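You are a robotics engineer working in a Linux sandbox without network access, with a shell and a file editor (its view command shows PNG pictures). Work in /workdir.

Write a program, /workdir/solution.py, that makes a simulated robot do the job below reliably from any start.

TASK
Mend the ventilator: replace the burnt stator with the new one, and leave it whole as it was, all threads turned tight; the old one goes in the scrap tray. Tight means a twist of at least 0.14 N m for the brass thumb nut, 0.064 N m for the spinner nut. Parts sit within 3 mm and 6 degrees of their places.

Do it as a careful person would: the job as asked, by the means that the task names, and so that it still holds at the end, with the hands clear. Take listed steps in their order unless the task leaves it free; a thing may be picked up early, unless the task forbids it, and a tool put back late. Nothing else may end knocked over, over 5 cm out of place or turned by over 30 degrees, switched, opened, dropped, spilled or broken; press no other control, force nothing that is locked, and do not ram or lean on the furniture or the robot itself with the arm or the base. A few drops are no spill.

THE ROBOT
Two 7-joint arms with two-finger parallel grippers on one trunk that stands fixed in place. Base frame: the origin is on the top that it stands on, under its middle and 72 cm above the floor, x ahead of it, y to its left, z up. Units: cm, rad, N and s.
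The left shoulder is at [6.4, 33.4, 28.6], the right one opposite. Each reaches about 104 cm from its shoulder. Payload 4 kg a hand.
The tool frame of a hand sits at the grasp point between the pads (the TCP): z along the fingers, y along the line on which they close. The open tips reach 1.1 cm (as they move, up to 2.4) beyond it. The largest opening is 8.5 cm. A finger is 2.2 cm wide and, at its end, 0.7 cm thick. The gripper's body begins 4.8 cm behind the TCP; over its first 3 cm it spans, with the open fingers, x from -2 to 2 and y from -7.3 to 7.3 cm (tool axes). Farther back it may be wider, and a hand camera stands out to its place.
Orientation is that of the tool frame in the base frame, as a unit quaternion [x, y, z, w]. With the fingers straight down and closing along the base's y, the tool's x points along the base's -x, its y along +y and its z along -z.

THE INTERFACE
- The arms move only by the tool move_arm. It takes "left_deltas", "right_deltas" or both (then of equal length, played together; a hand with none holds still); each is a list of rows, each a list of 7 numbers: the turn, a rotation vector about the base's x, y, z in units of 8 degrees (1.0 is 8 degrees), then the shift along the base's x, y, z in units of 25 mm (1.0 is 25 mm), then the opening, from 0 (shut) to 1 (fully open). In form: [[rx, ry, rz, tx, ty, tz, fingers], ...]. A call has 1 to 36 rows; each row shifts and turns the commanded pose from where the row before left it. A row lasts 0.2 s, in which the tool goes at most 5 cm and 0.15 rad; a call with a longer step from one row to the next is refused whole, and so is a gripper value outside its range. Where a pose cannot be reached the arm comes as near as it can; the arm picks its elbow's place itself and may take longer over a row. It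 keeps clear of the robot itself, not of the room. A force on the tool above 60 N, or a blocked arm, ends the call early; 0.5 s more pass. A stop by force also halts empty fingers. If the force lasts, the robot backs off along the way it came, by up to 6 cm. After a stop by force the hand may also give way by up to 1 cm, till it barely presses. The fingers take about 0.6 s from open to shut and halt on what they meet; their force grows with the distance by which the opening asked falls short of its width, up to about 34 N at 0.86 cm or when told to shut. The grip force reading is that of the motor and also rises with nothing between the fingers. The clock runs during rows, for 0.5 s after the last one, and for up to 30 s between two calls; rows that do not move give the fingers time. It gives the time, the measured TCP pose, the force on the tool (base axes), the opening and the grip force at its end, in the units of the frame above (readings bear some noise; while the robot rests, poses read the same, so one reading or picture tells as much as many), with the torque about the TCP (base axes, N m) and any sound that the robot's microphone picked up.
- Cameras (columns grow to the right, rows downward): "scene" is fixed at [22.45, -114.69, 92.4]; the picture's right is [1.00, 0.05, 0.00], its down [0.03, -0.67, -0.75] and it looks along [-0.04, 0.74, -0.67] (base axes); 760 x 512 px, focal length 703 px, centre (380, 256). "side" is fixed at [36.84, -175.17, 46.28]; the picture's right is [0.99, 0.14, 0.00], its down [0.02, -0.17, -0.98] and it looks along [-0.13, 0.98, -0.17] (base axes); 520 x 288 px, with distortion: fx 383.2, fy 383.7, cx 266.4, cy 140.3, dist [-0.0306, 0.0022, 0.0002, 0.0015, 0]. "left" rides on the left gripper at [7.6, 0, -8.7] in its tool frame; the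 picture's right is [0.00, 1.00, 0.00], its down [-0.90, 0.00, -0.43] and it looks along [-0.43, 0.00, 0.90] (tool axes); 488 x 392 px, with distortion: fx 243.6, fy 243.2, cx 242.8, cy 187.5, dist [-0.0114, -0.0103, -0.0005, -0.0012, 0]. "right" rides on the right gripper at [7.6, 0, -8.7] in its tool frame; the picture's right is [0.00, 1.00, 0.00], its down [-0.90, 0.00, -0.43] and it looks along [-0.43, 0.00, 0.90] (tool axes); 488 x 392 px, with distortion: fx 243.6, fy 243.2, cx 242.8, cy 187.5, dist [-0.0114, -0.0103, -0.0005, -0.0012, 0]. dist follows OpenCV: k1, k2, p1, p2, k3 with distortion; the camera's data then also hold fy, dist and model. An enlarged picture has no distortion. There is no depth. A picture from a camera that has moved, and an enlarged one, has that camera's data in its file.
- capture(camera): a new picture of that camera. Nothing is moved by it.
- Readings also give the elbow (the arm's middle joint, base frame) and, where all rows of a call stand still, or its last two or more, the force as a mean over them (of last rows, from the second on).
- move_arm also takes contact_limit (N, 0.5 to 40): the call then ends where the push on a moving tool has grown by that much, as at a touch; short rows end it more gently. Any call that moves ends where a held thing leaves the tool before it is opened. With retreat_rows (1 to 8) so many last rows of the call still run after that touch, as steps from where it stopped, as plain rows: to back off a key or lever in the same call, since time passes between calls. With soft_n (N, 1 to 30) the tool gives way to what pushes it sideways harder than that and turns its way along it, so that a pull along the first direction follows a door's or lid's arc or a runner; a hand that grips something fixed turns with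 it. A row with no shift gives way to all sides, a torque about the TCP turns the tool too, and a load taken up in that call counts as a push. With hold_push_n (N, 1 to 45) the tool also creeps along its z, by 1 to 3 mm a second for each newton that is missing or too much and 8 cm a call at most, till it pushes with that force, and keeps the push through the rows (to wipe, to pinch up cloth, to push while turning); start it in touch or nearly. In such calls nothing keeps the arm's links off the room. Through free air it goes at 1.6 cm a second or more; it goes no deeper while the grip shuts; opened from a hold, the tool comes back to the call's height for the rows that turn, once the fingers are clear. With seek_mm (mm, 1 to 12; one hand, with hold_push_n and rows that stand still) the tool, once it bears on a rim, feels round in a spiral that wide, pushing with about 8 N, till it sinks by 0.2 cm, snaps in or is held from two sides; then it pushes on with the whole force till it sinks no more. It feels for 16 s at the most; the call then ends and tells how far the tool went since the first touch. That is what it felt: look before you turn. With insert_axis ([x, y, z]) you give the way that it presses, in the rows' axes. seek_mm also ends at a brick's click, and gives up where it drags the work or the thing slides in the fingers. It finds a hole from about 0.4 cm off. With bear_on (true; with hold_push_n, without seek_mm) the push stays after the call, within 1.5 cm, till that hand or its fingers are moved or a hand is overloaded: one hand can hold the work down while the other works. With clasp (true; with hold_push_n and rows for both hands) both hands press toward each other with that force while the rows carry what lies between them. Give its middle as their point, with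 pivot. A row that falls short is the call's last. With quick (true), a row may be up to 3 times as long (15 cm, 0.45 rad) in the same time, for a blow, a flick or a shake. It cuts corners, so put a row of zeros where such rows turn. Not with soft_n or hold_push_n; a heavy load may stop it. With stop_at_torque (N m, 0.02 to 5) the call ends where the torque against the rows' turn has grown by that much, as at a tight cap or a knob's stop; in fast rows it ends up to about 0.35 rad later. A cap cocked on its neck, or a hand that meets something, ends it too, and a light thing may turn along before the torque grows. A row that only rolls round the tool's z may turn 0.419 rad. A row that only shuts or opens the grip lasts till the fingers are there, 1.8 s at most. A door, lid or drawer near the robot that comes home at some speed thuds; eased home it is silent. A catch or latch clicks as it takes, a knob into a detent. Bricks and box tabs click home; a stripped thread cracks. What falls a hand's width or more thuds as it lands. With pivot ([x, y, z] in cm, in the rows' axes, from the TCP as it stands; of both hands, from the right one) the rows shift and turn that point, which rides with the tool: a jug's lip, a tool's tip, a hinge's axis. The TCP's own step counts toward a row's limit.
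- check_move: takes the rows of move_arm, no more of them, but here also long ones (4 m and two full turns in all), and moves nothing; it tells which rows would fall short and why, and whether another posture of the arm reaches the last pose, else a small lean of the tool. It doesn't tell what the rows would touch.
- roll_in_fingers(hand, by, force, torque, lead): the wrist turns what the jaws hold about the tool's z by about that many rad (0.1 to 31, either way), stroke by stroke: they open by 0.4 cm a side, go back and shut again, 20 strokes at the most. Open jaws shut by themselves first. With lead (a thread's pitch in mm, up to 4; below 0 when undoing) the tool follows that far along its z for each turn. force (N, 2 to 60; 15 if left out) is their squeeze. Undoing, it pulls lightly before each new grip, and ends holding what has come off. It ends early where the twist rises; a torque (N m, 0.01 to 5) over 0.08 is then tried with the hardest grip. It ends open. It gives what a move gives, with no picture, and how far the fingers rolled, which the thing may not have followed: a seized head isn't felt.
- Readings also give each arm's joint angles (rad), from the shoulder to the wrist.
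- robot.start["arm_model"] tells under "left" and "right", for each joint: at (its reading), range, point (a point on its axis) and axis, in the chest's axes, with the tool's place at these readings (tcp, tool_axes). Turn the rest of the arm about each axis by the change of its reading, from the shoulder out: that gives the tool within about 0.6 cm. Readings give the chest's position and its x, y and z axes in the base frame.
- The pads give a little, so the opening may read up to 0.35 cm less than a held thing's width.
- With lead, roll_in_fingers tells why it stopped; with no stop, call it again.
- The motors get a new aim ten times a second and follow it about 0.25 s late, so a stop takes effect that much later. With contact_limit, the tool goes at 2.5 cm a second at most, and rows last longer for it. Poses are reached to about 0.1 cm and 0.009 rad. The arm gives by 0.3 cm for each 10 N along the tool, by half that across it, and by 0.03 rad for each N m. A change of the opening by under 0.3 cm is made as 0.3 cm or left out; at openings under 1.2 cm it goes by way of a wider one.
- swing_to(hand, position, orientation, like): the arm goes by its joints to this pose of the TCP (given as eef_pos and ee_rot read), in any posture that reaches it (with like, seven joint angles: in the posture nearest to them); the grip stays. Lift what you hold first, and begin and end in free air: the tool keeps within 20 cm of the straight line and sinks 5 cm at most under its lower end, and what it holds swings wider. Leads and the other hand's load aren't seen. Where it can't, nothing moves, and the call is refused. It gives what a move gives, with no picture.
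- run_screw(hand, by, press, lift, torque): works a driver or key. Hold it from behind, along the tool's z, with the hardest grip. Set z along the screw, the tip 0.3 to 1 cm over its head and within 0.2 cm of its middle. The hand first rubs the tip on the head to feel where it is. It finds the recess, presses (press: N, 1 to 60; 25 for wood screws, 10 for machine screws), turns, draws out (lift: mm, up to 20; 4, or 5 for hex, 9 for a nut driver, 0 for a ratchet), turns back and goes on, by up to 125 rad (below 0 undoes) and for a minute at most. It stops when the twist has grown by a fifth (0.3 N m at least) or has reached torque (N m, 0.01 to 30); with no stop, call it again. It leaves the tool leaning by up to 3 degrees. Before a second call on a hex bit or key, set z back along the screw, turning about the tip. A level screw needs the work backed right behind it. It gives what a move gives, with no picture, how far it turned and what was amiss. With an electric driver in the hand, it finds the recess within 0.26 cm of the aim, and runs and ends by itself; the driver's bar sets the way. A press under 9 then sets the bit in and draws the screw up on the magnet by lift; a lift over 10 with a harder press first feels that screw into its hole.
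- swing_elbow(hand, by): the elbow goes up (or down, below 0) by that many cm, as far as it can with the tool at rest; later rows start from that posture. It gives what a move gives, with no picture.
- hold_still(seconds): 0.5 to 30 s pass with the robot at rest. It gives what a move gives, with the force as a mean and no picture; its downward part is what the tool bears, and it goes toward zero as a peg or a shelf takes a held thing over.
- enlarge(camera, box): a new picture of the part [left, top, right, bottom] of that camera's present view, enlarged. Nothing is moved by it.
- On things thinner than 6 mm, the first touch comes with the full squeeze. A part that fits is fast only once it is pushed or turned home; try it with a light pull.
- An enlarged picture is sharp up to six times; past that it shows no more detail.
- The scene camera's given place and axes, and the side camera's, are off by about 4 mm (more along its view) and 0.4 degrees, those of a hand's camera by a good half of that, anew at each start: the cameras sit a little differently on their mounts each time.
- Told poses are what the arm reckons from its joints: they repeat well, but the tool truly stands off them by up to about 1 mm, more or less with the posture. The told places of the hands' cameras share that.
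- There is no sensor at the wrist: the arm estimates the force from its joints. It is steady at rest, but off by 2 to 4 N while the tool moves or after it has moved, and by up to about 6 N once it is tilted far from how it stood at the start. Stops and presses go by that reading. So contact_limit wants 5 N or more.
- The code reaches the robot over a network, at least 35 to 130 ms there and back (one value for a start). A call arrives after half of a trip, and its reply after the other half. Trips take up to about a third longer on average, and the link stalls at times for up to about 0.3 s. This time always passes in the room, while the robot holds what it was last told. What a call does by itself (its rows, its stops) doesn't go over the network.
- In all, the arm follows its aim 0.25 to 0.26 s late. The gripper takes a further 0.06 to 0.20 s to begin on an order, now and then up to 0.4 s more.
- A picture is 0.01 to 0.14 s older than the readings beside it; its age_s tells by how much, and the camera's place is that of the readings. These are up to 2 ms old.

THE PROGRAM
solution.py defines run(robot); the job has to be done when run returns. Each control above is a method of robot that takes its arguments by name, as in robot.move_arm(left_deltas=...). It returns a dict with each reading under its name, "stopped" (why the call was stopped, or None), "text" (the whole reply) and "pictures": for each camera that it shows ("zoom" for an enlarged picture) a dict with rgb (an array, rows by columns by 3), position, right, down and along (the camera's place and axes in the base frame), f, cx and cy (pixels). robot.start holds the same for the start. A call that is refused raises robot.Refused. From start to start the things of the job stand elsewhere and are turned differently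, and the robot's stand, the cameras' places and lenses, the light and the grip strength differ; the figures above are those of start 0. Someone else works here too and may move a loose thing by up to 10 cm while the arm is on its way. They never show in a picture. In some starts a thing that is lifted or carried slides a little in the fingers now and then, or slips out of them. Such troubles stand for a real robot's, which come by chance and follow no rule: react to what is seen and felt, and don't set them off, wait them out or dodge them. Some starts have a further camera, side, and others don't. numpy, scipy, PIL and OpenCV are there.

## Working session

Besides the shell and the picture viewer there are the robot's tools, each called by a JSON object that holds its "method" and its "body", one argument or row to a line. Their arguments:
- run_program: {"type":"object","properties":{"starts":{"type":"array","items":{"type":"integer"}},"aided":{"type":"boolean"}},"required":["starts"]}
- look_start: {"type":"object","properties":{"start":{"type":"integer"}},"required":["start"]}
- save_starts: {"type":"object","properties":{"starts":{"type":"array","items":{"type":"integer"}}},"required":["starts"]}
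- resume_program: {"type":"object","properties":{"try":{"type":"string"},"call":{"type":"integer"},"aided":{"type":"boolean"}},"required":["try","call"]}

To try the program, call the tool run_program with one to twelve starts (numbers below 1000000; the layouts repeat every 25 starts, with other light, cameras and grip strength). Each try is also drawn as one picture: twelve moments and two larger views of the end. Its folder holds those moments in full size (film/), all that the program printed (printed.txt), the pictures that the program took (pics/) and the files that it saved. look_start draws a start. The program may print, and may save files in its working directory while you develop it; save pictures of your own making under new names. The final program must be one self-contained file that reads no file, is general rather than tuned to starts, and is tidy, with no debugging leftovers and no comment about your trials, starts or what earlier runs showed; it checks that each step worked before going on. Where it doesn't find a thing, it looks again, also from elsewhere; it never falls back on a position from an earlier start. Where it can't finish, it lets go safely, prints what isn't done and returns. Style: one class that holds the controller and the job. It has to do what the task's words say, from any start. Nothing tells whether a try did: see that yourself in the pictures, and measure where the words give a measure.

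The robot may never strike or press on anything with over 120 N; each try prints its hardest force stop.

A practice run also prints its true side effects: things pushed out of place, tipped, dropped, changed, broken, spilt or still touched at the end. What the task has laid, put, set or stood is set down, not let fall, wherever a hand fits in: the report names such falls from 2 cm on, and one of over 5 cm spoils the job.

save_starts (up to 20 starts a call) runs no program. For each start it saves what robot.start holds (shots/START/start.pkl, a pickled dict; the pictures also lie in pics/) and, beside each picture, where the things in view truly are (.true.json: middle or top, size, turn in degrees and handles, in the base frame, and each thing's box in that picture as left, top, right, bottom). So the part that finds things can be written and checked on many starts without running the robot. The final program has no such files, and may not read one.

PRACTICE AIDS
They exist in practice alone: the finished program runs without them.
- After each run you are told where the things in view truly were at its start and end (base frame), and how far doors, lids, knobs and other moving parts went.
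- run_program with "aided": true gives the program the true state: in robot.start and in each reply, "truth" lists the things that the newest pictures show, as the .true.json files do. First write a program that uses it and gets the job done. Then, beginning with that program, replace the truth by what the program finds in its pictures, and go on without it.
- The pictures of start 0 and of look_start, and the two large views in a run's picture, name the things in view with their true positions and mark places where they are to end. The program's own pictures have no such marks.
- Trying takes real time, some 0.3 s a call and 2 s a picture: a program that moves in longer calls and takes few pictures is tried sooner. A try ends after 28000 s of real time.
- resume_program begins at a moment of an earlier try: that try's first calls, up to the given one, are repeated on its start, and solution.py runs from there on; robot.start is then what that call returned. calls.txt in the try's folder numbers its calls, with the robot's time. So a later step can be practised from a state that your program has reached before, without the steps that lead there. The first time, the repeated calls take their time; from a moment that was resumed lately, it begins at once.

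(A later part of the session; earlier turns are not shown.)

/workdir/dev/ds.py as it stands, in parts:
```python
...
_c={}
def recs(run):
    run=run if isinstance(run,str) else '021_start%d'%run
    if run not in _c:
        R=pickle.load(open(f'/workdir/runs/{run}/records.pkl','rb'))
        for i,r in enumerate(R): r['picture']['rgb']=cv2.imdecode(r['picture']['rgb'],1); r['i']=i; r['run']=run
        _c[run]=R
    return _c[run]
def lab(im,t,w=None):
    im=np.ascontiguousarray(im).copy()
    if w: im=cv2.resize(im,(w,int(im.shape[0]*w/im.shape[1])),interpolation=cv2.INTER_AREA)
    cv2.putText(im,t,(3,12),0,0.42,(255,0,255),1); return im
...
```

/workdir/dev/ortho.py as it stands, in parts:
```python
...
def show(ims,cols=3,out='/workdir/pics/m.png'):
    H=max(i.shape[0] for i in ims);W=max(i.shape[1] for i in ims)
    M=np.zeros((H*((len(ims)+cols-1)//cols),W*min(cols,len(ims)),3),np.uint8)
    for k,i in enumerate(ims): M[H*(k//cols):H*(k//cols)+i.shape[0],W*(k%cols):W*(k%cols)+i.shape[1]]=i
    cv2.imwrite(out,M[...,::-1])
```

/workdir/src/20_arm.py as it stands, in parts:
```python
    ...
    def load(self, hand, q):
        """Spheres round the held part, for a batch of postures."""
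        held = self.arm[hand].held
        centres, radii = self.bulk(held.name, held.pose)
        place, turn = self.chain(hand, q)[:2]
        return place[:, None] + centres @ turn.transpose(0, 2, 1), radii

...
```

```bash
cd /workdir/dev && cat mk.sh tap.py e7.py ds.py off.py t33.py sub.py; ls ../runs | tail -30
```

```text
cd /workdir; (cat src/*.py dev/tap.py dev/aid.py; for f in "$@"; do cat dev/$f.py; done; echo; echo "def run(robot): practise(JOB,robot)") > solution.py; python3 -m pyflakes solution.py 2>/dev/null; python3 -c "import ast;ast.parse(open('/workdir/solution.py').read())"


# ---------------------------------------------------------------- practice only
import pickle, traceback, time
NAMES={'spinner':'spinner nut','impeller':'fan impeller','collar':'dust collar','nut':'brass thumb nut','shell':'front motor shell','tray':'scrap tray','rotor':'cage rotor','rear':'rear motor shell'}
class Tap:
    def __init__(s,robot):
        s.r=robot; s.start=robot.start; s.Refused=robot.Refused; s.n=0; s.f=open('log.txt','w'); s.truth=s.start.get('truth',[]); s.known={}; s.note(s.truth); s.t=0
    def note(s,truth):
        for n in {t['name'] for t in truth}: s.known[n]=[t for t in truth if t['name']==n]
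    def say(s,*a):
        print('[%d %.0fs]'%(s.n,s.t),*a); print('#',*a,file=s.f,flush=True)
    def __getattr__(s,fn):
        def call(**k):
            s.n+=1
            try: r=getattr(s.r,fn)(**k)
            except s.Refused as e:
                s.say('REFUSED',fn,str(e)[:200]); raise
            if 'truth' in r: s.truth=r['truth']; s.note(s.truth)
            s.t=r.get('time',s.t)
            h=k.get('hand') or ('left' if 'left_deltas' in k else 'right' if 'right_deltas' in k else None)
            opts={a:(len(b) if 'deltas' in a else b) for a,b in k.items() if a not in('like','orientation')}
            extra=[l[:220] for l in r['text'].split('\n') if l and not l.startswith(('left_','right_','chest','time','every row','head pan')) and 'joints allow' not in l]
            line='%d %.1f %s %s'%(s.n,s.t,fn,opts)
            if h and h+'_eef_pos' in r:
                R=Rotation.from_quat(r[h+'_ee_rot']).as_matrix()
                line+=' p%s yaw%.0f F%s T%s gap%.2f gf%.0f q%s'%(r[h+'_eef_pos'],Mender.yaw((0,R))+180,r[h+'_force'],r[h+'_wrist_torque'],r[h+'_finger_gap'],r[h+'_grip_force'],np.round(r[h+'_joint angles'],2).tolist())
            print(line,extra or '',file=s.f,flush=True)
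            if fn in('move_arm','swing_to','hold_still') and any(('as was asked' not in e and 'mean' not in e and 'elbow' not in e) for e in extra): s.say('   !',fn,extra)
            return r
        return call
def brief(t): return '%s %s y%.0f t%s'%(t['name'][:9],t.get('centre',t.get('top')),t['yaw'],t.get('tilt'))
class Watched(Mender):
    records=[]
    def keep(s,fn,name,view,**more):
        if view is None: return
        pic=dict(view.picture); pic['rgb']=cv2.imencode('.jpg',pic['rgb'],[cv2.IMWRITE_JPEG_QUALITY,96,cv2.IMWRITE_JPEG_SAMPLING_FACTOR,cv2.IMWRITE_JPEG_SAMPLING_FACTOR_444])[1]
        h=view.hand; held=s.arm[h].held
        s.records.append(dict(fn=fn,name=name,hand=h,picture=pic,mount=s.arm[h].mount.copy(),tint=s.arm[h].tint.copy(),tool=s.pose(h),gap=s.now[h+'_finger_gap'],call=s.robot.n,truth=s.robot.truth,
            things={n:(p.copy(),t.copy()) for n,(p,t) in s.things.items()},seats={n:(p.copy(),t.copy()) for n,(p,t) in s.seats.items()},built=set(s.built),held=held and dict(vars(held)),**more))
    def snap(s,h):
        v=super().snap(h); s.keep('snap',None,v); return v
    def true_pose(s,name,near=None,fresh=False):
        key=NAMES.get(s.kind(name),name); ts=[t for t in s.robot.truth if t['name']==key] if fresh else s.robot.known.get(key,[])
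        out=[]
        for t in ts:
            yaw=t['yaw']-90; k=s.kind(name)
            if k=='tray':
                c=np.array(t.get('centre',t.get('top')),float); c[2]=0; out.append((c,s.spin(s.wrap(yaw,90)),t)); continue
            c=np.array(t['centre'],float); c[2]=t['foot_top_z'][0]
            if k=='impeller': c=c-s.spin(yaw)@[0.42,0.5,0]
            out.append((c,s.spin(yaw),t))
        if near is not None: out.sort(key=lambda o:np.linalg.norm(o[0]-near))
        return out[0] if out else None
def traced(cls,*names):
    for n in names:
        def wrapper(s,*a,_f=getattr(cls,n),_n=n,**k):
            def fmt(x): return np.round(x,2).tolist() if isinstance(x,(np.ndarray,float)) else tuple(map(fmt,x)) if isinstance(x,tuple) else (x.name,round(x.yaw),x.lean,round(np.ptp(x.rolls))) if isinstance(x,SimpleNamespace) else x
            s.robot.say(_n,*map(fmt,a)); r=_f(s,*a,**k)
            if r is False: s.robot.say('   ',_n,'-> False')
            return r
        setattr(cls,n,wrapper)
traced(Watched,'take','set_down','insert','wind','tighten','comes_off','search','regain','examine','undo','screw_on','install','park','scrap','put_aside','lose','bar_blades','unwind','swing','withdraw','nudge','make_room')
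def practise(cls,robot,job='mend'):
    tap=Tap(robot); m=cls(tap)
    try: getattr(m,job)(); tap.say('DONE')
    except Exception as e:
        tap.say('FAILED',repr(e)); print(traceback.format_exc()[-1800:])
    finally:
        pickle.dump(m.records,open('records.pkl','wb')); pickle.dump(dict(bare=m.bare,columns=m.columns,things=m.things,sides=m.sides,front=m.front,seats=m.seats,built=m.built),open('chart.pkl','wb'))
class Flipped(Checked):
    "practice set-up: the parked shell is turned over by hand, then the program has to right it"
    flipped=0
    def flip(s,name):
        for g in sorted(s.rescues(name),key=lambda g:round(g.lean)):
            if g.width>7 and g.lean<-40 and g.rating>-9:
                over=45-g.lean; g.lean,g.left=45.0,over
                righted=s.compose((np.zeros(3),s.tool(0.0,g.lean)),s.compose(s.invert(g.pose),s.things[name]))
                ok=lambda places,yaws: (s.within_edges(places)>9)&(s.distances(places,{name})>8)
                if landing:=s.landing(name,g.hand,g.lean,g.yaw,ok):
                    s.lose(name); s.flipped=1; return s.stand_up(name,g,righted,landing)
        raise RuntimeError('no flip')
    def next_step(s):
        step=super().next_step()
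        if step[0].__name__ in('scrap','wrapper') and step[1]=='burnt stator':
            return None if s.flipped else (s.flip,'shell')
        return step
JOB=Flipped
"the recorded pictures"
import pickle,cv2,numpy as np,glob
from off import *
_c={}
def recs(run):
    run=run if isinstance(run,str) else '021_start%d'%run
    if run not in _c:
        R=pickle.load(open(f'/workdir/runs/{run}/records.pkl','rb'))
        for i,r in enumerate(R): r['picture']['rgb']=cv2.imdecode(r['picture']['rgb'],1); r['i']=i; r['run']=run
        _c[run]=R
    return _c[run]
def lab(im,t,w=None):
    im=np.ascontiguousarray(im).copy()
    if w: im=cv2.resize(im,(w,int(im.shape[0]*w/im.shape[1])),interpolation=cv2.INTER_AREA)
    cv2.putText(im,t,(3,12),0,0.42,(255,0,255),1); return im
def sheet(run,idx,cols=5,w=380):
    R=recs(run); show([lab(R[i]['picture']['rgb'],'%d %s %s'%(i,R[i]['fn'],R[i]['name']),w) for i in idx],cols)
"offline access to the program's class"
import glob,json,pickle,types,numpy as np,cv2,sys,os
from PIL import Image
src=''.join(open(f).read() for f in sorted(glob.glob('/workdir/src/*.py')))
mod=types.ModuleType('sol'); exec(compile(src,'sol','exec'),mod.__dict__); Mender=mod.Mender
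class Bot:
    class Refused(Exception): pass
    def __init__(s,k): s.start=pickle.load(open('/workdir/shots/%d/start.pkl'%k,'rb'))
def load(f):
    p=json.load(open(f[:-4]+'.json')); p={k:(np.array(v) if isinstance(v,list) else v) for k,v in p.items()}; p['rgb']=np.array(Image.open(f).convert('RGB')); return p
def truth(k):
    out={}
    for f in glob.glob('/workdir/shots/%d/pics/*.true.json'%k):
        for t in json.load(open(f))['things']: out[t['name']]=t
    return out
def show(ims,cols=3,out='/workdir/pics/m.png'):
    ims=[np.repeat(i[...,None],3,2) if i.ndim==2 else i for i in ims]
    H=max(i.shape[0] for i in ims);W=max(i.shape[1] for i in ims)
    M=np.zeros((H*((len(ims)+cols-1)//cols),W*min(cols,len(ims)),3),np.uint8)
    for k,i in enumerate(ims): M[H*(k//cols):H*(k//cols)+i.shape[0],W*(k%cols):W*(k%cols)+i.shape[1]]=i
    cv2.imwrite(out,M[...,::-1])
"examine() on all recorded close tours"
from tv import *
import glob,ds,sys,pickle,os
class E(Mender):
    def vantage(s,*a): return 'left',s.vs
    def tour(s,h,p): return p
    def zoom(s,*a): s.k+=1; return s.vs[s.k-1]
    def graspable(s,n): return True
    def fit_freely(s,*a):
        r=super().fit_freely(*a); s.log+=' free t%.0f z%.1f a%.2f n%d'%(s.tilt(r[0]),s.middle(a[1],r[0])[2],r[1],len(a[0])); return r
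    def fit(s,*a):
        r=super().fit(*a); s.log+=' upright a%.2f z%.2f'%(r[1],r[0][0][2]); return r
def groups():
    if os.path.exists('/tmp/fallen.pkl'): return pickle.load(open('/tmp/fallen.pkl','rb'))
    out=[]
    for d in sorted(glob.glob('/workdir/runs/02[5-9]_*')+glob.glob('/workdir/runs/0[3-9]*_*')):
        run=d.split('/')[-1]
        if not os.path.exists(d+'/records.pkl'): continue
        cur=[]
        for r in recs(run):
            if r['fn']!='fallen': continue
            if cur and not np.allclose(cur[0]['guess'][0],r['guess'][0]): out.append(cur); cur=[]
            cur.append(r)
        if cur: out.append(cur)
        ds._c.clear()
    pickle.dump(out,open('/tmp/fallen.pkl','wb')); return out
if __name__=='__main__':
    m=E(Bot(0)); G=groups(); print(len(G))
    for n,c in enumerate(G):
        if len(sys.argv)>1 and not eval(sys.argv[1]): continue
        r=c[-1]; name=r['name']; k=m.kind(name); g=r['guess'][0]
        ts=[t for q in c for t in q['truth'] if t['name']==NAMES.get(k,name)]; ts.sort(key=lambda t:np.linalg.norm(t['centre']-g)); t=ts[0] if ts else dict(centre=[99,99,99],tilt=None)
        m.arm[r['hand']].tint=r['tint']; m.front=33; m.vs=[vw(q) for q in c]
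        m.things=dict(r['things']); m.seats=r['seats']; m.built=set(r['built'])-{name}; m.lost=[name]; m.k=0; m.log=''; t0=time.time()
        m.things.setdefault(name,m.seats[name])
        ok=m.examine(name,g); p=m.things[name]
        print(n,r['run'],r['i'],name,'true',t['centre'],t['tilt'],'blob',(g-t['centre']).round(1),ok,m.log,ok and ((m.middle(name,p)-t['centre']).round(2),round(m.tilt(p)),'lost' if m.lost else 'built' if name in m.built else 'stands'),'%.0fs'%(time.time()-t0),flush=True)
def sub(f,a,b,n=1):
    f=f if '/' in f else __import__('glob').glob('/workdir/src/%s*.py'%f)[0]
    s=open(f).read(); assert s.count(a)>=1,(f,a)
    assert n==0 or s.count(a)==n,('count',s.count(a),a)
    open(f,'w').write(s.replace(a,b))
035_start1101
035_start1102
035_start1103
035_start1104
035_start1105
035_start1106
035_start1108
035_start1109
035_start1110
035_start1113
035_start1119
035_start1124
036_start1125
036_start1128
037_start1100
037_start1107
037_start1111
037_start1112
037_start1114
037_start1116
037_start1118
037_start1121
037_start1123
037_start1134
037_start1153
037_start1156
038_start1126
038_start1144
038_start1150
039_start1100
```

```bash
cd /workdir && cat dev/aid.py dev/tv.py; for r in runs/03[3-7]_*; do echo "$r: $(grep -h 'lose ' $r/printed.txt | sed 's/\[[^]]*\] lose //' | sort | uniq -c | tr '\n' ';') $(tail -1 $r/printed.txt | cut -c1-80)"; done
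```

```text
class Checked(Watched):
    "the real program; the truth is only compared and logged"
    ctx=None; last=None
    def zoom(s,h,middle,radius):
        v=super().zoom(h,middle,radius); s.keep(s.ctx[0],s.ctx[1],v,guess=s.ctx[2]); return v
    def fit(s,*a):
        r=super().fit(*a); s.last=round(float(r[1]),2); return r
    def versus(s,name,pose):
        t=s.true_pose(name,pose[0],True)
        if not t: return 'no truth'
        per={'stator':90,'shell':180,'impeller':360,'tray':90}.get(s.kind(name))
        return 'err %s %s tilt %s'%((pose[0]-t[0]).round(2).tolist(),round(s.wrap(s.yaw(pose)-s.yaw(t),per),1) if per else '',t[2].get('tilt'))
    def inspect(s,h,name,pose=None):
        guess=pose or s.things[name]; s.ctx=('inspect',name,guess); r=super().inspect(h,name,pose); p=s.things[name] if r else guess
        s.robot.say('   inspect' if pose is None else '   try',name,r,s.last,p[0].round(2).tolist(),s.versus(name,p),'built' if name in s.built else '','rec',len(s.records)-1); return r
    def inspect_held(s,h):
        held=s.arm[h].held; p0=s.compose(s.pose(h),held.pose); s.ctx=('held',held.name,p0); r=super().inspect_held(h); p=s.compose(s.pose(h),held.pose)
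        s.robot.say('   held',held.name,r,s.last,'moved',(p[0]-p0[0]).round(2).tolist(),'tilt %.1f'%np.degrees(np.arccos(min(1,p[1][2,2]))),s.versus(held.name,p),'rec',len(s.records)-1); return r
    def inspect_seat(s,h,name):
        s.ctx=('seat',name,s.seats[name]); super().inspect_seat(h,name); t=s.true_pose('rear',None,True); off=s.STUDS.get(name,np.zeros(3))
        s.robot.say('   seat',name,s.last,t and ('err',(s.seats[name][0]-t[0]-t[1]@off)[:2].round(2).tolist()),round(s.yaw(s.seats[name]),1),[brief(t) for t in s.robot.truth if 'rear' in t['name'] or 'rotor' in t['name']])
    def survey(s):
        super().survey()
        s.robot.say('survey',s.worker,'front',s.front,'sides',s.sides,{h:(a.mount.round(2).tolist(),a.tint.round(2).tolist()) for h,a in s.arm.items()},'columns',len(s.columns))
        for n in ('burnt stator','impeller','new stator','tray'):
            t=s.true_pose(n,s.things[n][0]); s.robot.say('   ',n,s.things[n][0].round(2).tolist(),round(s.yaw(s.things[n]),1),t and (t[0].round(2).tolist(),round(s.yaw(t),1)))
    def regain(s,name):
        s.robot.capture(camera='scene'); s.robot.say('LOST',name,[brief(t) for t in s.robot.truth if t['name']==NAMES.get(s.kind(name),name)]); return super().regain(name)
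    def guesses(s,views,name,heights):
        r=super().guesses(views,name,heights)
        if len(views)>1: s.robot.say('   guesses',name,np.round(r,1).tolist(),'recs to',len(s.records)-1)
        return r
    def fit_freely(s,*a):
        t0=time.process_time(); r=super().fit_freely(*a); s.robot.say('      free fit',len(a[0]),'views',s.middle(a[1],r[0]).round(2).tolist(),'tilt %.0f toward %.0f a %.2f'%(s.tilt(r[0]),s.bearing(r[0][1][:,2]),r[1]),'cpu %.0f'%(time.process_time()-t0)); s.last=None; return r
    def examine(s,name,point):
        s.ctx=('fallen',name,(point,np.eye(3))); r=super().examine(name,point); p=s.things[name]
        s.robot.say('   examined',name,r,r and (s.middle(name,p).round(2).tolist(),round(s.tilt(p)),s.last),'lost' if name in s.lost else 'built' if name in s.built else 'stands','TRUE',[brief(t) for t in s.robot.known.get(NAMES.get(s.kind(name),name),[])],'rec',len(s.records)-1); return r
    def stand_up(s,name,g,righted,landing):
        s.robot.say('stand_up',name,g.hand,'yaw',g.yaw,'lean %.0f -> %.0f left %.0f'%(np.degrees(np.arctan2(-g.pose[1][2,0]*-1,-g.pose[1][2,2]))*-1,g.lean,g.left),'width',g.width,'rating %.1f'%g.rating,'to',landing[0].round(1).tolist(),landing[1]); return super().stand_up(name,g,righted,landing)
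    def pinch(s,h,w,*a):
        r=super().pinch(h,w,*a)
        if not r: s.robot.say('   pinch failed')
        return r
    def close_in(s,*a):
        r=super().close_in(*a)
        if not r: s.robot.say('   close_in failed')
        return r
    def travel(s,h,goal,gap=None):
        try: return super().travel(h,goal,gap)
        except s.Blocked: s.robot.say('   BLOCKED',h,goal[0].round(1).tolist(),round(s.yaw(goal)+180)); raise
    def centre_impeller(s,stroke):
        super().centre_impeller(stroke); s.robot.capture(camera='scene'); s.robot.say('centred; first',round(s.blades_at_first),[brief(t) for t in s.robot.truth if t['name'] in('fan impeller','cage rotor')])
    def mend(s):
        super().mend(); s.robot.capture(camera='scene'); s.robot.say([brief(t) for t in s.robot.truth])
JOB=Checked
from ds import *
import time
from scipy.spatial.transform import Rotation
M=Mender(Bot(0))
NAMES={'spinner':'spinner nut','impeller':'fan impeller','collar':'dust collar','nut':'brass thumb nut','shell':'front motor shell','tray':'scrap tray','rotor':'cage rotor','rear':'rear motor shell'}
def tp(r,name,near=None):
    k=M.kind(name); out=[]
    for t in r['truth']:
        if t['name']!=NAMES.get(k,name): continue
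        yaw=t['yaw']-90; c=np.array(t.get('centre',t.get('top')),float); c[2]=t['foot_top_z'][0] if 'foot_top_z' in t else 0
        if k=='impeller': c=c-M.spin(yaw)@[0.42,0.5,0]
        out.append((c,M.spin(yaw)))
    if near is not None: out.sort(key=lambda o:np.linalg.norm(o[0]-near))
    return out[0] if out else None
def vw(r): return M.view(r['picture'],r['hand'],r['mount'])
def over(v,shape,pose,t='',w=None,im=None):
    im=np.ascontiguousarray(v.rgb).copy() if im is None else im
    P=M.contours(shape,pose,v.eye)[0]@pose[1].T+pose[0]
    for x,y in M.project(v,P): cv2.circle(im,(int(x*16),int(y*16)),14,(0,255,0),-1,cv2.LINE_AA,4)
    return lab(im,t,w)
runs/033_start72:       1 collar;      2 new stator; [1462 2191s] DONE
runs/033_start73:       1 shell; 
runs/033_start74:       1 impeller;      3 second nut; [1164 1928s] DONE
runs/033_start76:       1 burnt stator; [950 1544s] DONE
runs/033_start78:       1 first nut; [1097 1769s] DONE
runs/033_start79:  [886 1500s] DONE
runs/033_start83:       1 impeller;      1 new stator; 
runs/033_start84:       2 impeller; [1071 1723s] DONE
runs/034_start72:  [1356 1804s] DONE
runs/034_start74:       4 new stator; [1337 1862s] DONE
runs/034_start76:       1 impeller;      1 new stator;      2 spinner; [1361 1670s] DONE
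runs/034_start83:  [1472 1845s] DONE
runs/035_start1101:  [975 1588s] DONE
runs/035_start1102:       1 burnt stator; [1026 1656s] DONE
runs/035_start1103:       1 second nut; 
runs/035_start1104:       1 new stator;      2 second nut; [1224 1974s] DONE
runs/035_start1105:       3 first nut; [1060 1670s] DONE
runs/035_start1106:       1 shell; [993 1640s] DONE
runs/035_start1108:  [965 1590s] DONE
runs/035_start1109:  [981 1664s] DONE
runs/035_start1110:       2 collar;      4 impeller;      3 shell; [1356 2185s] DONE
runs/035_start1113:       1 impeller;      1 shell; [1084 1790s] DONE
runs/035_start1119:       3 shell; [1041 1836s] DONE
runs/035_start1124:  [993 1728s] DONE
runs/036_start1125:       1 new stator; [328 612s] DONE
runs/036_start1128:       1 new stator; [328 621s] DONE
runs/037_start1100:  [910 1535s] DONE
runs/037_start1107:       1 second nut; [1046 1672s] DONE
runs/037_start1111:  [930 1564s] DONE
runs/037_start1112:       1 collar; [1055 1686s] DONE
runs/037_start1114:  [909 1509s] DONE
runs/037_start1116:  [948 1608s] DONE
runs/037_start1118:  [905 1477s] DONE
runs/037_start1121:       2 burnt stator; [1022 1612s] DONE
runs/037_start1123:       1 new stator; [1111 1799s] DONE
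runs/037_start1134:       4 impeller; [1168 1860s] DONE
runs/037_start1153:       1 collar; [1043 1658s] DONE
runs/037_start1156:       6 second nut; [1253 1968s] DONE
```

```bash
cd /workdir && for r in runs/038_start1126 runs/038_start1150; do echo == $r; grep -n "examined\|stand_up\|nudge\|regain" $r/printed.txt | cut -c1-220 | head -50; done; ls -la runs/038*/records.pkl /tmp/fallen.pkl
```

```text
== runs/038_start1126
72:[475 801s] stand_up shell left yaw 198.0 lean -60 -> 45 left 95 width 7.36 rating -4.3 to [18.0, -40.0, 0.0] 48.0
78:[495 839s] regain shell
84:[549 898s]    examined shell True ([19.24, -37.43, 1.72], 180, None) lost TRUE ['front mot [18.8, -37.7, 2.0] y-58 t165'] rec 56
85:[549 898s] stand_up shell right yaw 198.0 lean -60 -> 30 left 90 width 7.36 rating -10.3 to [16.5, -44.5, 0.0] 258.0
88:[562 947s] regain shell
93:[613 995s]    examined shell True ([19.14, -37.79, 1.73], 179, None) lost TRUE ['front mot [19.1, -37.8, 1.8] y-61 t180'] rec 68
94:[613 995s] stand_up shell left yaw 30.0 lean 45 -> -45 left 90 width 7.36 rating -10.1 to [19.5, -35.5, 0.0] -90.0
100:[636 1068s] regain shell
106:[707 1157s]    examined shell False False lost TRUE ['front mot [20.7, -35.5, 3.7] y-179 t90'] rec 80
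111:[746 1232s]    examined shell False False lost TRUE ['front mot [20.7, -35.5, 3.7] y-179 t90'] rec 88
114:[776 1292s]    examined shell False False lost TRUE ['front mot [20.7, -35.5, 3.7] y-179 t90'] rec 96
119:[839 1369s]    examined shell False False lost TRUE ['front mot [20.7, -35.5, 3.7] y-179 t90'] rec 108
124:[879 1444s]    examined shell False False lost TRUE ['front mot [20.7, -35.5, 3.7] y-179 t90'] rec 116
127:[910 1506s]    examined shell False False lost TRUE ['front mot [20.7, -35.5, 3.7] y-179 t90'] rec 124
133:[975 1591s]    examined shell False False lost TRUE ['front mot [20.7, -35.5, 3.7] y-179 t90'] rec 136
137:[1001 1648s]    examined shell False False lost TRUE ['front mot [20.7, -35.5, 3.7] y-179 t90'] rec 144
140:[1027 1706s]    examined shell True ([8.99, -10.17, 1.77], 107, None) lost TRUE ['front mot [20.7, -35.5, 3.7] y-179 t90'] rec 152
149:[1057 1770s] regain shell
155:[1110 1832s]    examined shell False False lost TRUE ['front mot [20.7, -35.5, 3.7] y-179 t90'] rec 167
162:[1153 1908s]    examined shell False False lost TRUE ['front mot [20.7, -35.5, 3.7] y-179 t90'] rec 173
167:[1191 1982s]    examined shell False False lost TRUE ['front mot [20.7, -35.5, 3.7] y-179 t90'] rec 181
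173:[1252 2088s]    examined shell False False lost TRUE ['front mot [20.7, -35.5, 3.7] y-179 t90'] rec 193
176:[1276 2144s]    examined shell True ([28.16, 12.47, 2.1], 94, None) lost TRUE ['front mot [20.7, -35.5, 3.7] y-179 t90'] rec 201
177:[1276 2144s] stand_up shell left yaw 0.0 lean 45 -> -49 left 0 width 7.36 rating -3.0 to [16.5, -43.0, 0.0] -120.0
180:[1287 2191s] regain shell
187:[1344 2255s]    examined shell False False lost TRUE ['front mot [20.7, -35.5, 3.7] y-179 t90'] rec 213
191:[1381 2327s]    examined shell False False lost TRUE ['front mot [20.7, -35.5, 3.7] y-179 t90'] rec 221
198:[1400 2376s]    examined shell False False lost TRUE ['front mot [20.7, -35.5, 3.7] y-179 t90'] rec 227
204:[1461 2477s]    examined shell False False lost TRUE ['front mot [20.7, -35.5, 3.7] y-179 t90'] rec 239
208:[1497 2548s]    examined shell False False lost TRUE ['front mot [20.7, -35.5, 3.7] y-179 t90'] rec 247
212:[1522 2598s]    examined shell False False lost TRUE ['front mot [20.7, -35.5, 3.7] y-179 t90'] rec 255
217:[1578 2681s]    examined shell False False lost TRUE ['front mot [20.7, -35.5, 3.7] y-179 t90'] rec 267
220:[1607 2740s]    examined shell True ([27.9, 22.35, 2.89], 101, None) lost TRUE ['front mot [20.7, -35.5, 3.7] y-179 t90'] rec 275
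221:[1607 2740s] nudge right ([28.77, 14.34, 2.77], [[0.35, -0.87, -0.35], [-0.61, -0.5, 0.61], [-0.71, 0.0, -0.71]]) [0.0, 4.0, 0.0]
223:[1617 2792s] regain shell
231:[1687 2878s]    examined shell False False lost TRUE ['front mot [20.7, -35.5, 3.7] y-179 t90'] rec 287
235:[1713 2936s]    examined shell False False lost TRUE ['front mot [20.7, -35.5, 3.7] y-179 t90'] rec 295
238:[1746 3003s]    examined shell False False lost TRUE ['front mot [20.7, -35.5, 3.7] y-179 t90'] rec 303
244:[1802 3077s]    examined shell False False lost TRUE ['front mot [20.7, -35.5, 3.7] y-179 t90'] rec 315
247:[1833 3138s]    examined shell False False lost TRUE ['front mot [20.7, -35.5, 3.7] y-179 t90'] rec 323
251:[1871 3181s]    examined shell False False lost TRUE ['front mot [20.7, -35.5, 3.7] y-179 t90'] rec 331
256:[1926 3252s]    examined shell False False lost TRUE ['front mot [20.7, -35.5, 3.7] y-179 t90'] rec 343
260:[1961 3326s]    examined shell True ([21.02, 58.61, 3.68], 88, None) lost TRUE ['front mot [20.7, -35.5, 3.7] y-179 t90'] rec 351
261:[1961 3326s] stand_up shell right yaw 90.0 lean -60 -> 28 left 0 width 7.36 rating -2.4 to [18.0, -41.5, 0.0] 0.0
264:[1977 3386s] regain shell
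270:[2028 3450s]    examined shell False False lost TRUE ['front mot [20.7, -35.5, 3.7] y-179 t90'] rec 363
274:[2033 3490s]    examined shell False False lost TRUE ['front mot [20.7, -35.5, 3.7] y-179 t90'] rec 363
278:[2059 3511s]    examined shell False False lost TRUE ['front mot [20.7, -35.5, 3.7] y-179 t90'] rec 371
283:[2103 3591s]    examined shell False False lost TRUE ['front mot [20.7, -35.5, 3.7] y-179 t90'] rec 383
287:[2140 3670s]    examined shell False False lost TRUE ['front mot [20.7, -35.5, 3.7] y-179 t90'] rec 391
== runs/038_start1150
67:[443 742s] stand_up shell right yaw 240.0 lean -60 -> 45 left 95 width 7.36 rating -6.4 to [19.5, -55.0, 0.0] 240.0
74:[483 812s] regain shell
79:[523 858s]    examined shell True ([14.64, -58.1, 2.14], 158, None) lost TRUE ['front mot [13.5, -57.8, 2.2] y-103 t154'] rec 56
80:[523 858s] stand_up shell right yaw 0.0 lean 45 -> -24 left 90 width 7.36 rating -12.0 to [21.0, -55.0, 0.0] 90.0
86:[544 921s] regain shell
91:[585 974s]    examined shell True ([20.7, -51.08, 1.81], 179, None) lost TRUE ['front mot [20.5, -50.6, 2.0] y16 t165'] rec 68
92:[585 974s] stand_up shell right yaw 294.0 lean 45 -> -44 left 90 width 7.36 rating -9.6 to [22.5, -53.5, 0.0] 204.0
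98:[604 1038s] regain shell
104:[646 1086s]    examined shell False False lost TRUE ['front mot [23.1, -54.7, 3.7] y-65 t90'] rec 80
115:[686 1160s]    examined shell False False lost TRUE ['front mot [23.1, -54.7, 3.7] y-65 t90'] rec 84
118:[718 1226s]    examined shell False False lost TRUE ['front mot [23.1, -54.7, 3.7] y-65 t90'] rec 92
124:[769 1293s]    examined shell False False lost TRUE ['front mot [23.1, -54.7, 3.7] y-65 t90'] rec 104
128:[797 1349s]    examined shell False False lost TRUE ['front mot [23.1, -54.7, 3.7] y-65 t90'] rec 112
131:[832 1416s]    examined shell False False lost TRUE ['front mot [23.1, -54.7, 3.7] y-65 t90'] rec 120
137:[889 1488s]    examined shell False False lost TRUE ['front mot [23.1, -54.7, 3.7] y-65 t90'] rec 132
140:[914 1546s]    examined shell True ([24.56, -54.39, 3.39], 89, None) lost TRUE ['front mot [23.1, -54.7, 3.7] y-65 t90'] rec 140
141:[914 1546s] stand_up shell right yaw 24.0 lean 45 -> -44 left 0 width 7.36 rating -2.2 to [21.0, -55.0, 0.0] 54.0
147:[937 1608s] regain shell
152:[979 1661s]    examined shell True ([20.93, -55.27, 1.8], 179, None) lost TRUE ['front mot [21.0, -55.3, 1.8] y-27 t180'] rec 152
153:[979 1661s] stand_up shell right yaw 342.0 lean 45 -> -45 left 90 width 7.36 rating -10.3 to [22.5, -53.5, 0.0] 432.0
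159:[1001 1724s] regain shell
165:[1044 1779s]    examined shell False False lost TRUE ['front mot [22.5, -53.6, 3.7] y-17 t90'] rec 164
169:[1074 1836s]    examined shell False False lost TRUE ['front mot [22.5, -53.6, 3.7] y-17 t90'] rec 172
172:[1108 1903s]    examined shell False False lost TRUE ['front mot [22.5, -53.6, 3.7] y-17 t90'] rec 180
178:[1156 1967s]    examined shell False False lost TRUE ['front mot [22.5, -53.6, 3.7] y-17 t90'] rec 192
182:[1184 2021s]    examined shell False False lost TRUE ['front mot [22.5, -53.6, 3.7] y-17 t90'] rec 200
185:[1219 2090s]    examined shell False False lost TRUE ['front mot [22.5, -53.6, 3.7] y-17 t90'] rec 208
191:[1272 2158s]    examined shell False False lost TRUE ['front mot [22.5, -53.6, 3.7] y-17 t90'] rec 220
194:[1302 2224s]    examined shell True ([33.24, -78.1, 1.45], 103, None) lost TRUE ['front mot [22.5, -53.6, 3.7] y-17 t90'] rec 228
195:[1302 2224s] nudge right ([40.85, -75.3, 2.77], [[0.54, 0.64, -0.54], [0.45, -0.77, -0.45], [-0.71, 0.0, -0.71]]) [-3.86, -1.04, 0.0]
197:[1314 2273s] regain shell
203:[1361 2332s]    examined shell False False lost TRUE ['front mot [22.5, -53.6, 3.7] y-17 t90'] rec 240
207:[1407 2419s]    examined shell True ([22.48, -53.49, 3.66], 90, None) lost TRUE ['front mot [22.5, -53.6, 3.7] y-17 t90'] rec 252
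208:[1407 2419s] stand_up shell left yaw 252.0 lean -45 -> 45 left 0 width 7.36 rating -2.6 to [13.5, -10.0, 0.0] 372.0
212:[1423 2475s] regain shell
219:[1471 2539s]    examined shell False False lost TRUE ['front mot [22.2, -53.6, 3.7] y-17 t90'] rec 264
223:[1499 2594s]    examined shell False False lost TRUE ['front mot [22.2, -53.6, 3.7] y-17 t90'] rec 272
226:[1535 2663s]    examined shell False False lost TRUE ['front mot [22.2, -53.6, 3.7] y-17 t90'] rec 280
232:[1586 2724s]    examined shell False False lost TRUE ['front mot [22.2, -53.6, 3.7] y-17 t90'] rec 292
236:[1610 2780s]    examined shell False False lost TRUE ['front mot [22.2, -53.6, 3.7] y-17 t90'] rec 300
239:[1637 2841s]    examined shell False False lost TRUE ['front mot [22.2, -53.6, 3.7] y-17 t90'] rec 308
244:[1681 2898s]    examined shell False False lost TRUE ['front mot [22.2, -53.6, 3.7] y-17 t90'] rec 320
249:[1734 2978s]    examined shell False False lost TRUE ['front mot [22.2, -53.6, 3.7] y-17 t90'] rec 332
253:[1772 3048s]    examined shell False False lost TRUE ['front mot [22.2, -53.6, 3.7] y-17 t90'] rec 340
260:[1790 3098s]    examined shell False False lost TRUE ['front mot [22.2, -53.6, 3.7] y-17 t90'] rec 346
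266:[1846 3191s]    examined shell False False lost TRUE ['front mot [22.2, -53.6, 3.7] y-17 t90'] rec 358
269:[1848 3224s]    examined shell False False lost TRUE ['front mot [22.2, -53.6, 3.7] y-17 t90'] rec 358
272:[1848 3224s]    examined shell False False lost TRUE ['front mot [22.2, -53.6, 3.7] y-17 t90'] rec 358
276:[1900 3283s]    examined shell False False lost TRUE ['front mot [22.2, -53.6, 3.7] y-17 t90'] rec 370
279:[1927 3312s]    examined shell False False lost TRUE ['front mot [22.2, -53.6, 3.7] y-17 t90'] rec 378
-rw-r--r-- 1 agent agent 175592267 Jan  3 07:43 /tmp/fallen.pkl
-rw-r--r-- 1 agent agent  56397606 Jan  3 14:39 runs/038_start1126/records.pkl
-rw-r--r-- 1 agent agent   3702171 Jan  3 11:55 runs/038_start1144/records.pkl
-rw-r--r-- 1 agent agent  89461883 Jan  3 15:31 runs/038_start1150/records.pkl
```

```bash
cd /workdir/dev && cat > t41.py <<'E'
"groups of close tours of run 038"
from tv import *
import pickle,ds
out=[]
for run in ('038_start1126','038_start1150'):
    cur=[]
    for r in recs(run):
        if r['fn']!='fallen': continue
        if cur and not np.allclose(cur[0]['guess'][0],r['guess'][0]): out.append(cur); cur=[]
        cur.append(r)
    if cur: out.append(cur)
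    ds._c.clear()
print(len(out))
keep=[];seen=[]
for c in out:
    g=c[-1]['guess'][0]
    ts=[t for q in c for t in q['truth'] if t['name']=='front motor shell']
    d=np.linalg.norm(ts[0]['centre']-g) if ts else 99
    key=(c[0]['run'],g)
    n=sum(k[0]==key[0] and np.linalg.norm(k[1]-g)<2.5 for k in seen)
    if n<(4 if d<7 else 1):
        seen.append(key); keep.append(c); print(len(keep)-1,c[0]['run'],c[0]['i'],c[0]['name'],len(c),g.round(1),round(d,1),ts and (ts[0]['tilt'],ts[0]['yaw']))
pickle.dump(keep,open('/tmp/fallen38.pkl','wb'))
E
python3 t41.py; free -g
```

```text
193
0 038_start1126 50 shell 4 [ 19.2 -37.3   3.2] 99 []
1 038_start1126 62 shell 4 [ 18.9 -37.7   3.2] 1.4 (180, -61.0)
2 038_start1126 74 shell 4 [  6.6 -33.3   0.8] 14.6 (90, -179.0)
3 038_start1126 82 shell 4 [ 20.5 -34.6   4.4] 1.2 (90, -179.0)
4 038_start1126 90 shell 4 [ 20.9 -43.3  16.4] 14.9 (90, -179.0)
5 038_start1126 110 shell 4 [ 20.8 -34.5   4.4] 1.2 (90, -179.0)
6 038_start1126 118 shell 4 [ 18.2 -44.5  16.4] 15.7 (90, -179.0)
7 038_start1126 138 shell 4 [ 2.1 -1.5  0.8] 38.8 (90, -179.0)
8 038_start1126 146 shell 4 [12.1 -9.7  0.8] 27.3 (90, -179.0)
9 038_start1126 161 shell 4 [15.5 -9.7  0.8] 26.4 (90, -179.0)
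10 038_start1126 175 shell 4 [-15.3  -2.4   9.2] 49.2 (90, -179.0)
11 038_start1126 195 shell 4 [29.4 10.1  4.4] 46.4 (90, -179.0)
12 038_start1126 215 shell 4 [ 7.5 31.7  2. ] 68.6 (90, -179.0)
13 038_start1126 223 shell 3 [-13.7   1.8   3.2] 50.8 (90, -179.0)
14 038_start1126 261 shell 4 [ 6.8 31.2 14. ] 68.9 (90, -179.0)
15 038_start1126 269 shell 4 [27.2 21.2 14. ] 58.0 (90, -179.0)
16 038_start1126 297 shell 4 [24.2 41.2 16.4] 77.9 (90, -179.0)
17 038_start1126 317 shell 4 [-1.8  8.3 11.6] 49.9 (90, -179.0)
18 038_start1126 325 shell 4 [12.9 41.7 14. ] 78.3 (90, -179.0)
19 038_start1126 345 shell 4 [21.8 59.3  4.4] 94.8 (90, -179.0)
20 038_start1126 357 shell 4 [-18.3  65.    4.4] 107.9 (90, -179.0)
21 038_start1126 365 shell 4 [-3.2 78.9 11.6] 117.1 (90, -179.0)
22 038_start1126 377 shell 4 [20.4 61.9  0.8] 97.4 (90, -179.0)
23 038_start1126 393 shell 4 [ 9.6 65.8 16.4] 102.7 (90, -179.0)
24 038_start1126 405 shell 4 [ 5.1 60.8  3.2] 97.6 (90, -179.0)
25 038_start1126 413 shell 4 [-30.   62.1   3.2] 110.0 (90, -179.0)
26 038_start1126 421 shell 4 [16.8 43.5 12.8] 79.6 (90, -179.0)
27 038_start1126 432 shell 3 [ 8.7 32.   6.8] 68.6 (90, -179.0)
28 038_start1126 438 shell 4 [-0.4 38.9 12.8] 77.9 (90, -179.0)
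29 038_start1126 446 shell 4 [21.3 51.1 10.4] 86.8 (90, -179.0)
30 038_start1126 458 shell 4 [ 6.  32.9 16.4] 71.1 (90, -179.0)
31 038_start1126 466 shell 4 [12.9 18.1 16.4] 55.7 (90, -179.0)
32 038_start1126 486 shell 4 [ 13.3 -12.    0.8] 24.8 (90, -179.0)
33 038_start1126 506 shell 4 [28.1 -4.1  4.4] 33.3 (180, -147.0)
34 038_start1126 526 shell 4 [ 25.5 -12.2  16.4] 28.8 (180, -147.0)
35 038_start1126 554 shell 4 [-13.5 -24.3   2. ] 38.9 (180, -147.0)
36 038_start1126 565 shell 4 [-20.5  13.3   2. ] 66.6 (180, -147.0)
37 038_start1126 584 shell 4 [-17.9   0.5   8. ] 56.0 (180, -147.0)
38 038_start1126 596 shell 4 [-10.5 -13.8  14. ] 42.7 (180, -147.0)
39 038_start1126 608 shell 4 [-17.4   1.4   5.6] 56.1 (180, -147.0)
40 038_start1126 668 shell 4 [-13.1   4.5   8. ] 55.4 (180, -147.0)
41 038_start1126 676 shell 4 [25.  14.4 16.4] 53.4 (180, -147.0)
42 038_start1126 734 shell 4 [ 9.  61.9  6.8] 99.9 (180, -147.0)
43 038_start1126 742 shell 4 [29.4 38.   2. ] 75.2 (180, -147.0)
44 038_start1126 750 shell 4 [ 8.1 35.9 10.4] 74.8 (180, -147.0)
45 038_start1126 770 shell 4 [ 22.7 -36.6   2. ] 0.7 (180, -147.0)
46 038_start1126 782 shell 4 [ 16.4 -43.8   0.8] 15.1 (90, -19.0)
47 038_start1126 790 shell 4 [ 12.  -57.3   2. ] 1.9 (90, -19.0)
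48 038_start1126 802 shell 4 [ -1.4 -44.7   2. ] 0.3 (0, 109.0)
49 038_start1150 50 shell 4 [ 14.  -58.1   2. ] 99 []
50 038_start1150 62 shell 4 [ 20.9 -50.8   2. ] 99 []
51 038_start1150 74 shell 4 [ 23.9 -55.1   2. ] 1.9 (90, -65.0)
52 038_start1150 82 shell 2 [  7.  -34.3   2. ] 26.0 (90, -65.0)
53 038_start1150 86 shell 4 [ 19.2 -19.6   0.8] 35.5 (90, -65.0)
54 038_start1150 98 shell 4 [ 23.6 -55.1   2. ] 1.8 (90, -65.0)
55 038_start1150 126 shell 4 [ 33.3 -79.4   4.4] 26.7 (90, -65.0)
56 038_start1150 134 shell 4 [ 25.5 -52.5   2. ] 3.7 (90, -65.0)
57 038_start1150 146 shell 4 [ 20.7 -55.1   2. ] 0.4 (180, -27.0)
58 038_start1150 158 shell 4 [ 22.6 -54.2   2. ] 1.8 (90, -17.0)
59 038_start1150 214 shell 4 [ 22.9 -53.4   3.2] 0.7 (90, -17.0)
60 038_start1150 234 shell 4 [ 21.3 -52.5   0.8] 3.3 (90, -17.0)
61 038_start1150 302 shell 4 [ 31.  -75.   15.2] 25.9 (90, -17.0)
62 038_start1150 314 shell 4 [ 22.5 -52.9   3.2] 0.9 (90, -17.0)
63 038_start1150 334 shell 4 [ 19.3 -24.8   4.4] 28.9 (90, -17.0)
64 038_start1150 342 shell 3 [ 0.6 -0.6  0.8] 57.3 (90, -17.0)
65 038_start1150 364 shell 4 [ 28.1 -85.    6.8] 32.1 (90, -17.0)
66 038_start1150 372 shell 4 [-30.  -60.3  11.6] 53.2 (90, -17.0)
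67 038_start1150 384 shell 4 [  6.4 -32.5  16.4] 29.3 (90, -17.0)
68 038_start1150 396 shell 4 [33.3 -3.9  6.8] 51.0 (90, -17.0)
69 038_start1150 404 shell 4 [  6.  -31.6   3.2] 27.3 (90, -17.0)
70 038_start1150 412 shell 4 [ 4.3 31.2  2. ] 86.7 (90, -17.0)
71 038_start1150 424 shell 4 [ 6.  -3.3  6.8] 53.0 (90, -17.0)
72 038_start1150 432 shell 4 [-10.9   0.2   0.8] 63.2 (90, -17.0)
73 038_start1150 444 shell 4 [ 7.3 31.2  3.2] 86.1 (90, -17.0)
74 038_start1150 452 shell 4 [33.3 18.7  6.8] 73.2 (90, -17.0)
75 038_start1150 464 shell 4 [24.  46.   0.8] 99.6 (90, -17.0)
76 038_start1150 472 shell 4 [ 9.3 46.4  0.8] 100.9 (90, -17.0)
77 038_start1150 480 shell 4 [18.  31.7 16.4] 86.3 (90, -17.0)
78 038_start1150 492 shell 4 [ 6.4 31.9  0.8] 87.0 (90, -17.0)
79 038_start1150 500 shell 4 [-7.9  3.7  5.6] 64.8 (90, -17.0)
80 038_start1150 508 shell 4 [33.7 44.4  2. ] 98.7 (90, -17.0)
81 038_start1150 528 shell 4 [25.  65.5 15.2] 119.7 (90, -17.0)
82 038_start1150 548 shell 4 [21.3 67.6 15.2] 121.7 (90, -17.0)
83 038_start1150 556 shell 4 [ 8.8 62.4  3.2] 116.8 (90, -17.0)
84 038_start1150 576 shell 4 [-4.1  6.6  9.2] 65.9 (90, -17.0)
85 038_start1150 584 shell 4 [26.7 35.7 14. ] 90.0 (90, -17.0)
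86 038_start1150 596 shell 4 [ 6.1 34.5  9.2] 89.7 (90, -17.0)
87 038_start1150 604 shell 4 [-0.4 59.2 16.4] 115.7 (90, -17.0)
88 038_start1150 612 shell 4 [18.7 52.7  6.8] 106.4 (90, -17.0)
89 038_start1150 624 shell 4 [ 5.5 31.2  5.6] 86.5 (90, -17.0)
90 038_start1150 640 shell 4 [-1.  37.7 11.6] 94.6 (90, -17.0)
91 038_start1150 660 shell 4 [  7.9 -30.6   5.6] 27.2 (90, -17.0)
92 038_start1150 685 shell 4 [ 21.1 -25.2   0.8] 28.5 (90, -17.0)
93 038_start1150 713 shell 4 [ -8.4 -13.9   4.4] 50.1 (90, -17.0)
94 038_start1150 829 shell 4 [ 22.  -53.8   4.4] 0.8 (90, -17.0)
95 038_start1150 857 shell 4 [ 34.  -36.8   3.2] 20.5 (90, -17.0)
96 038_start1150 877 shell 4 [ 17.5 -23.3   0.8] 30.6 (90, -17.0)
97 038_start1150 897 shell 4 [ -9.2 -14.1   8. ] 50.3 (90, -17.0)
98 038_start1150 909 shell 4 [25.5 -5.7  9.2] 48.1 (90, -17.0)
99 038_start1150 921 shell 4 [ 15.5 -20.7  16.4] 35.6 (90, -17.0)
100 038_start1150 963 shell 4 [ 5.5 -0.8  6.8] 55.2 (90, -17.0)
101 038_start1150 979 shell 4 [ 30.2 -16.    6.8] 38.5 (90, -17.0)
102 038_start1150 991 shell 4 [14.6 27.7 15.2] 82.2 (90, -17.0)
103 038_start1150 1059 shell 4 [ 17.9 -27.    0.8] 26.9 (90, -17.0)
104 038_start1150 1087 shell 4 [ -4.3 -15.2   9.2] 46.6 (90, -17.0)
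105 038_start1150 1115 shell 4 [-11.3 -12.3   2. ] 52.9 (90, -17.0)
106 038_start1150 1153 shell 4 [ -1.4 -17.5   0.8] 1.0 (0, 14.0)
               total        used        free      shared  buff/cache   available
Mem:               3           0           2           0           0           3
Swap:              0           0           0
```

```bash
cd /workdir/dev && cat > t42.py <<'E'
from tv import *
import pickle,sys
G=pickle.load(open('/tmp/fallen38.pkl','rb'))
show([lab(r['picture']['rgb'],'%d'%n,360) for n in eval(sys.argv[1]) for r in (G[n]*2)[:4]],4)
print([t for t in G[3][0]['truth'] if 'front' in t['name']])
E
python3 t42.py "[3,51,58,47,8]"
```

```text
[{'name': 'front motor shell', 'centre': [20.7, -35.5, 3.7], 'size': [7.4, 7.4, 3.6], 'yaw': -179.0, 'tilt': 90, 'foot_top_z': [-1.0, 8.4]}]
```

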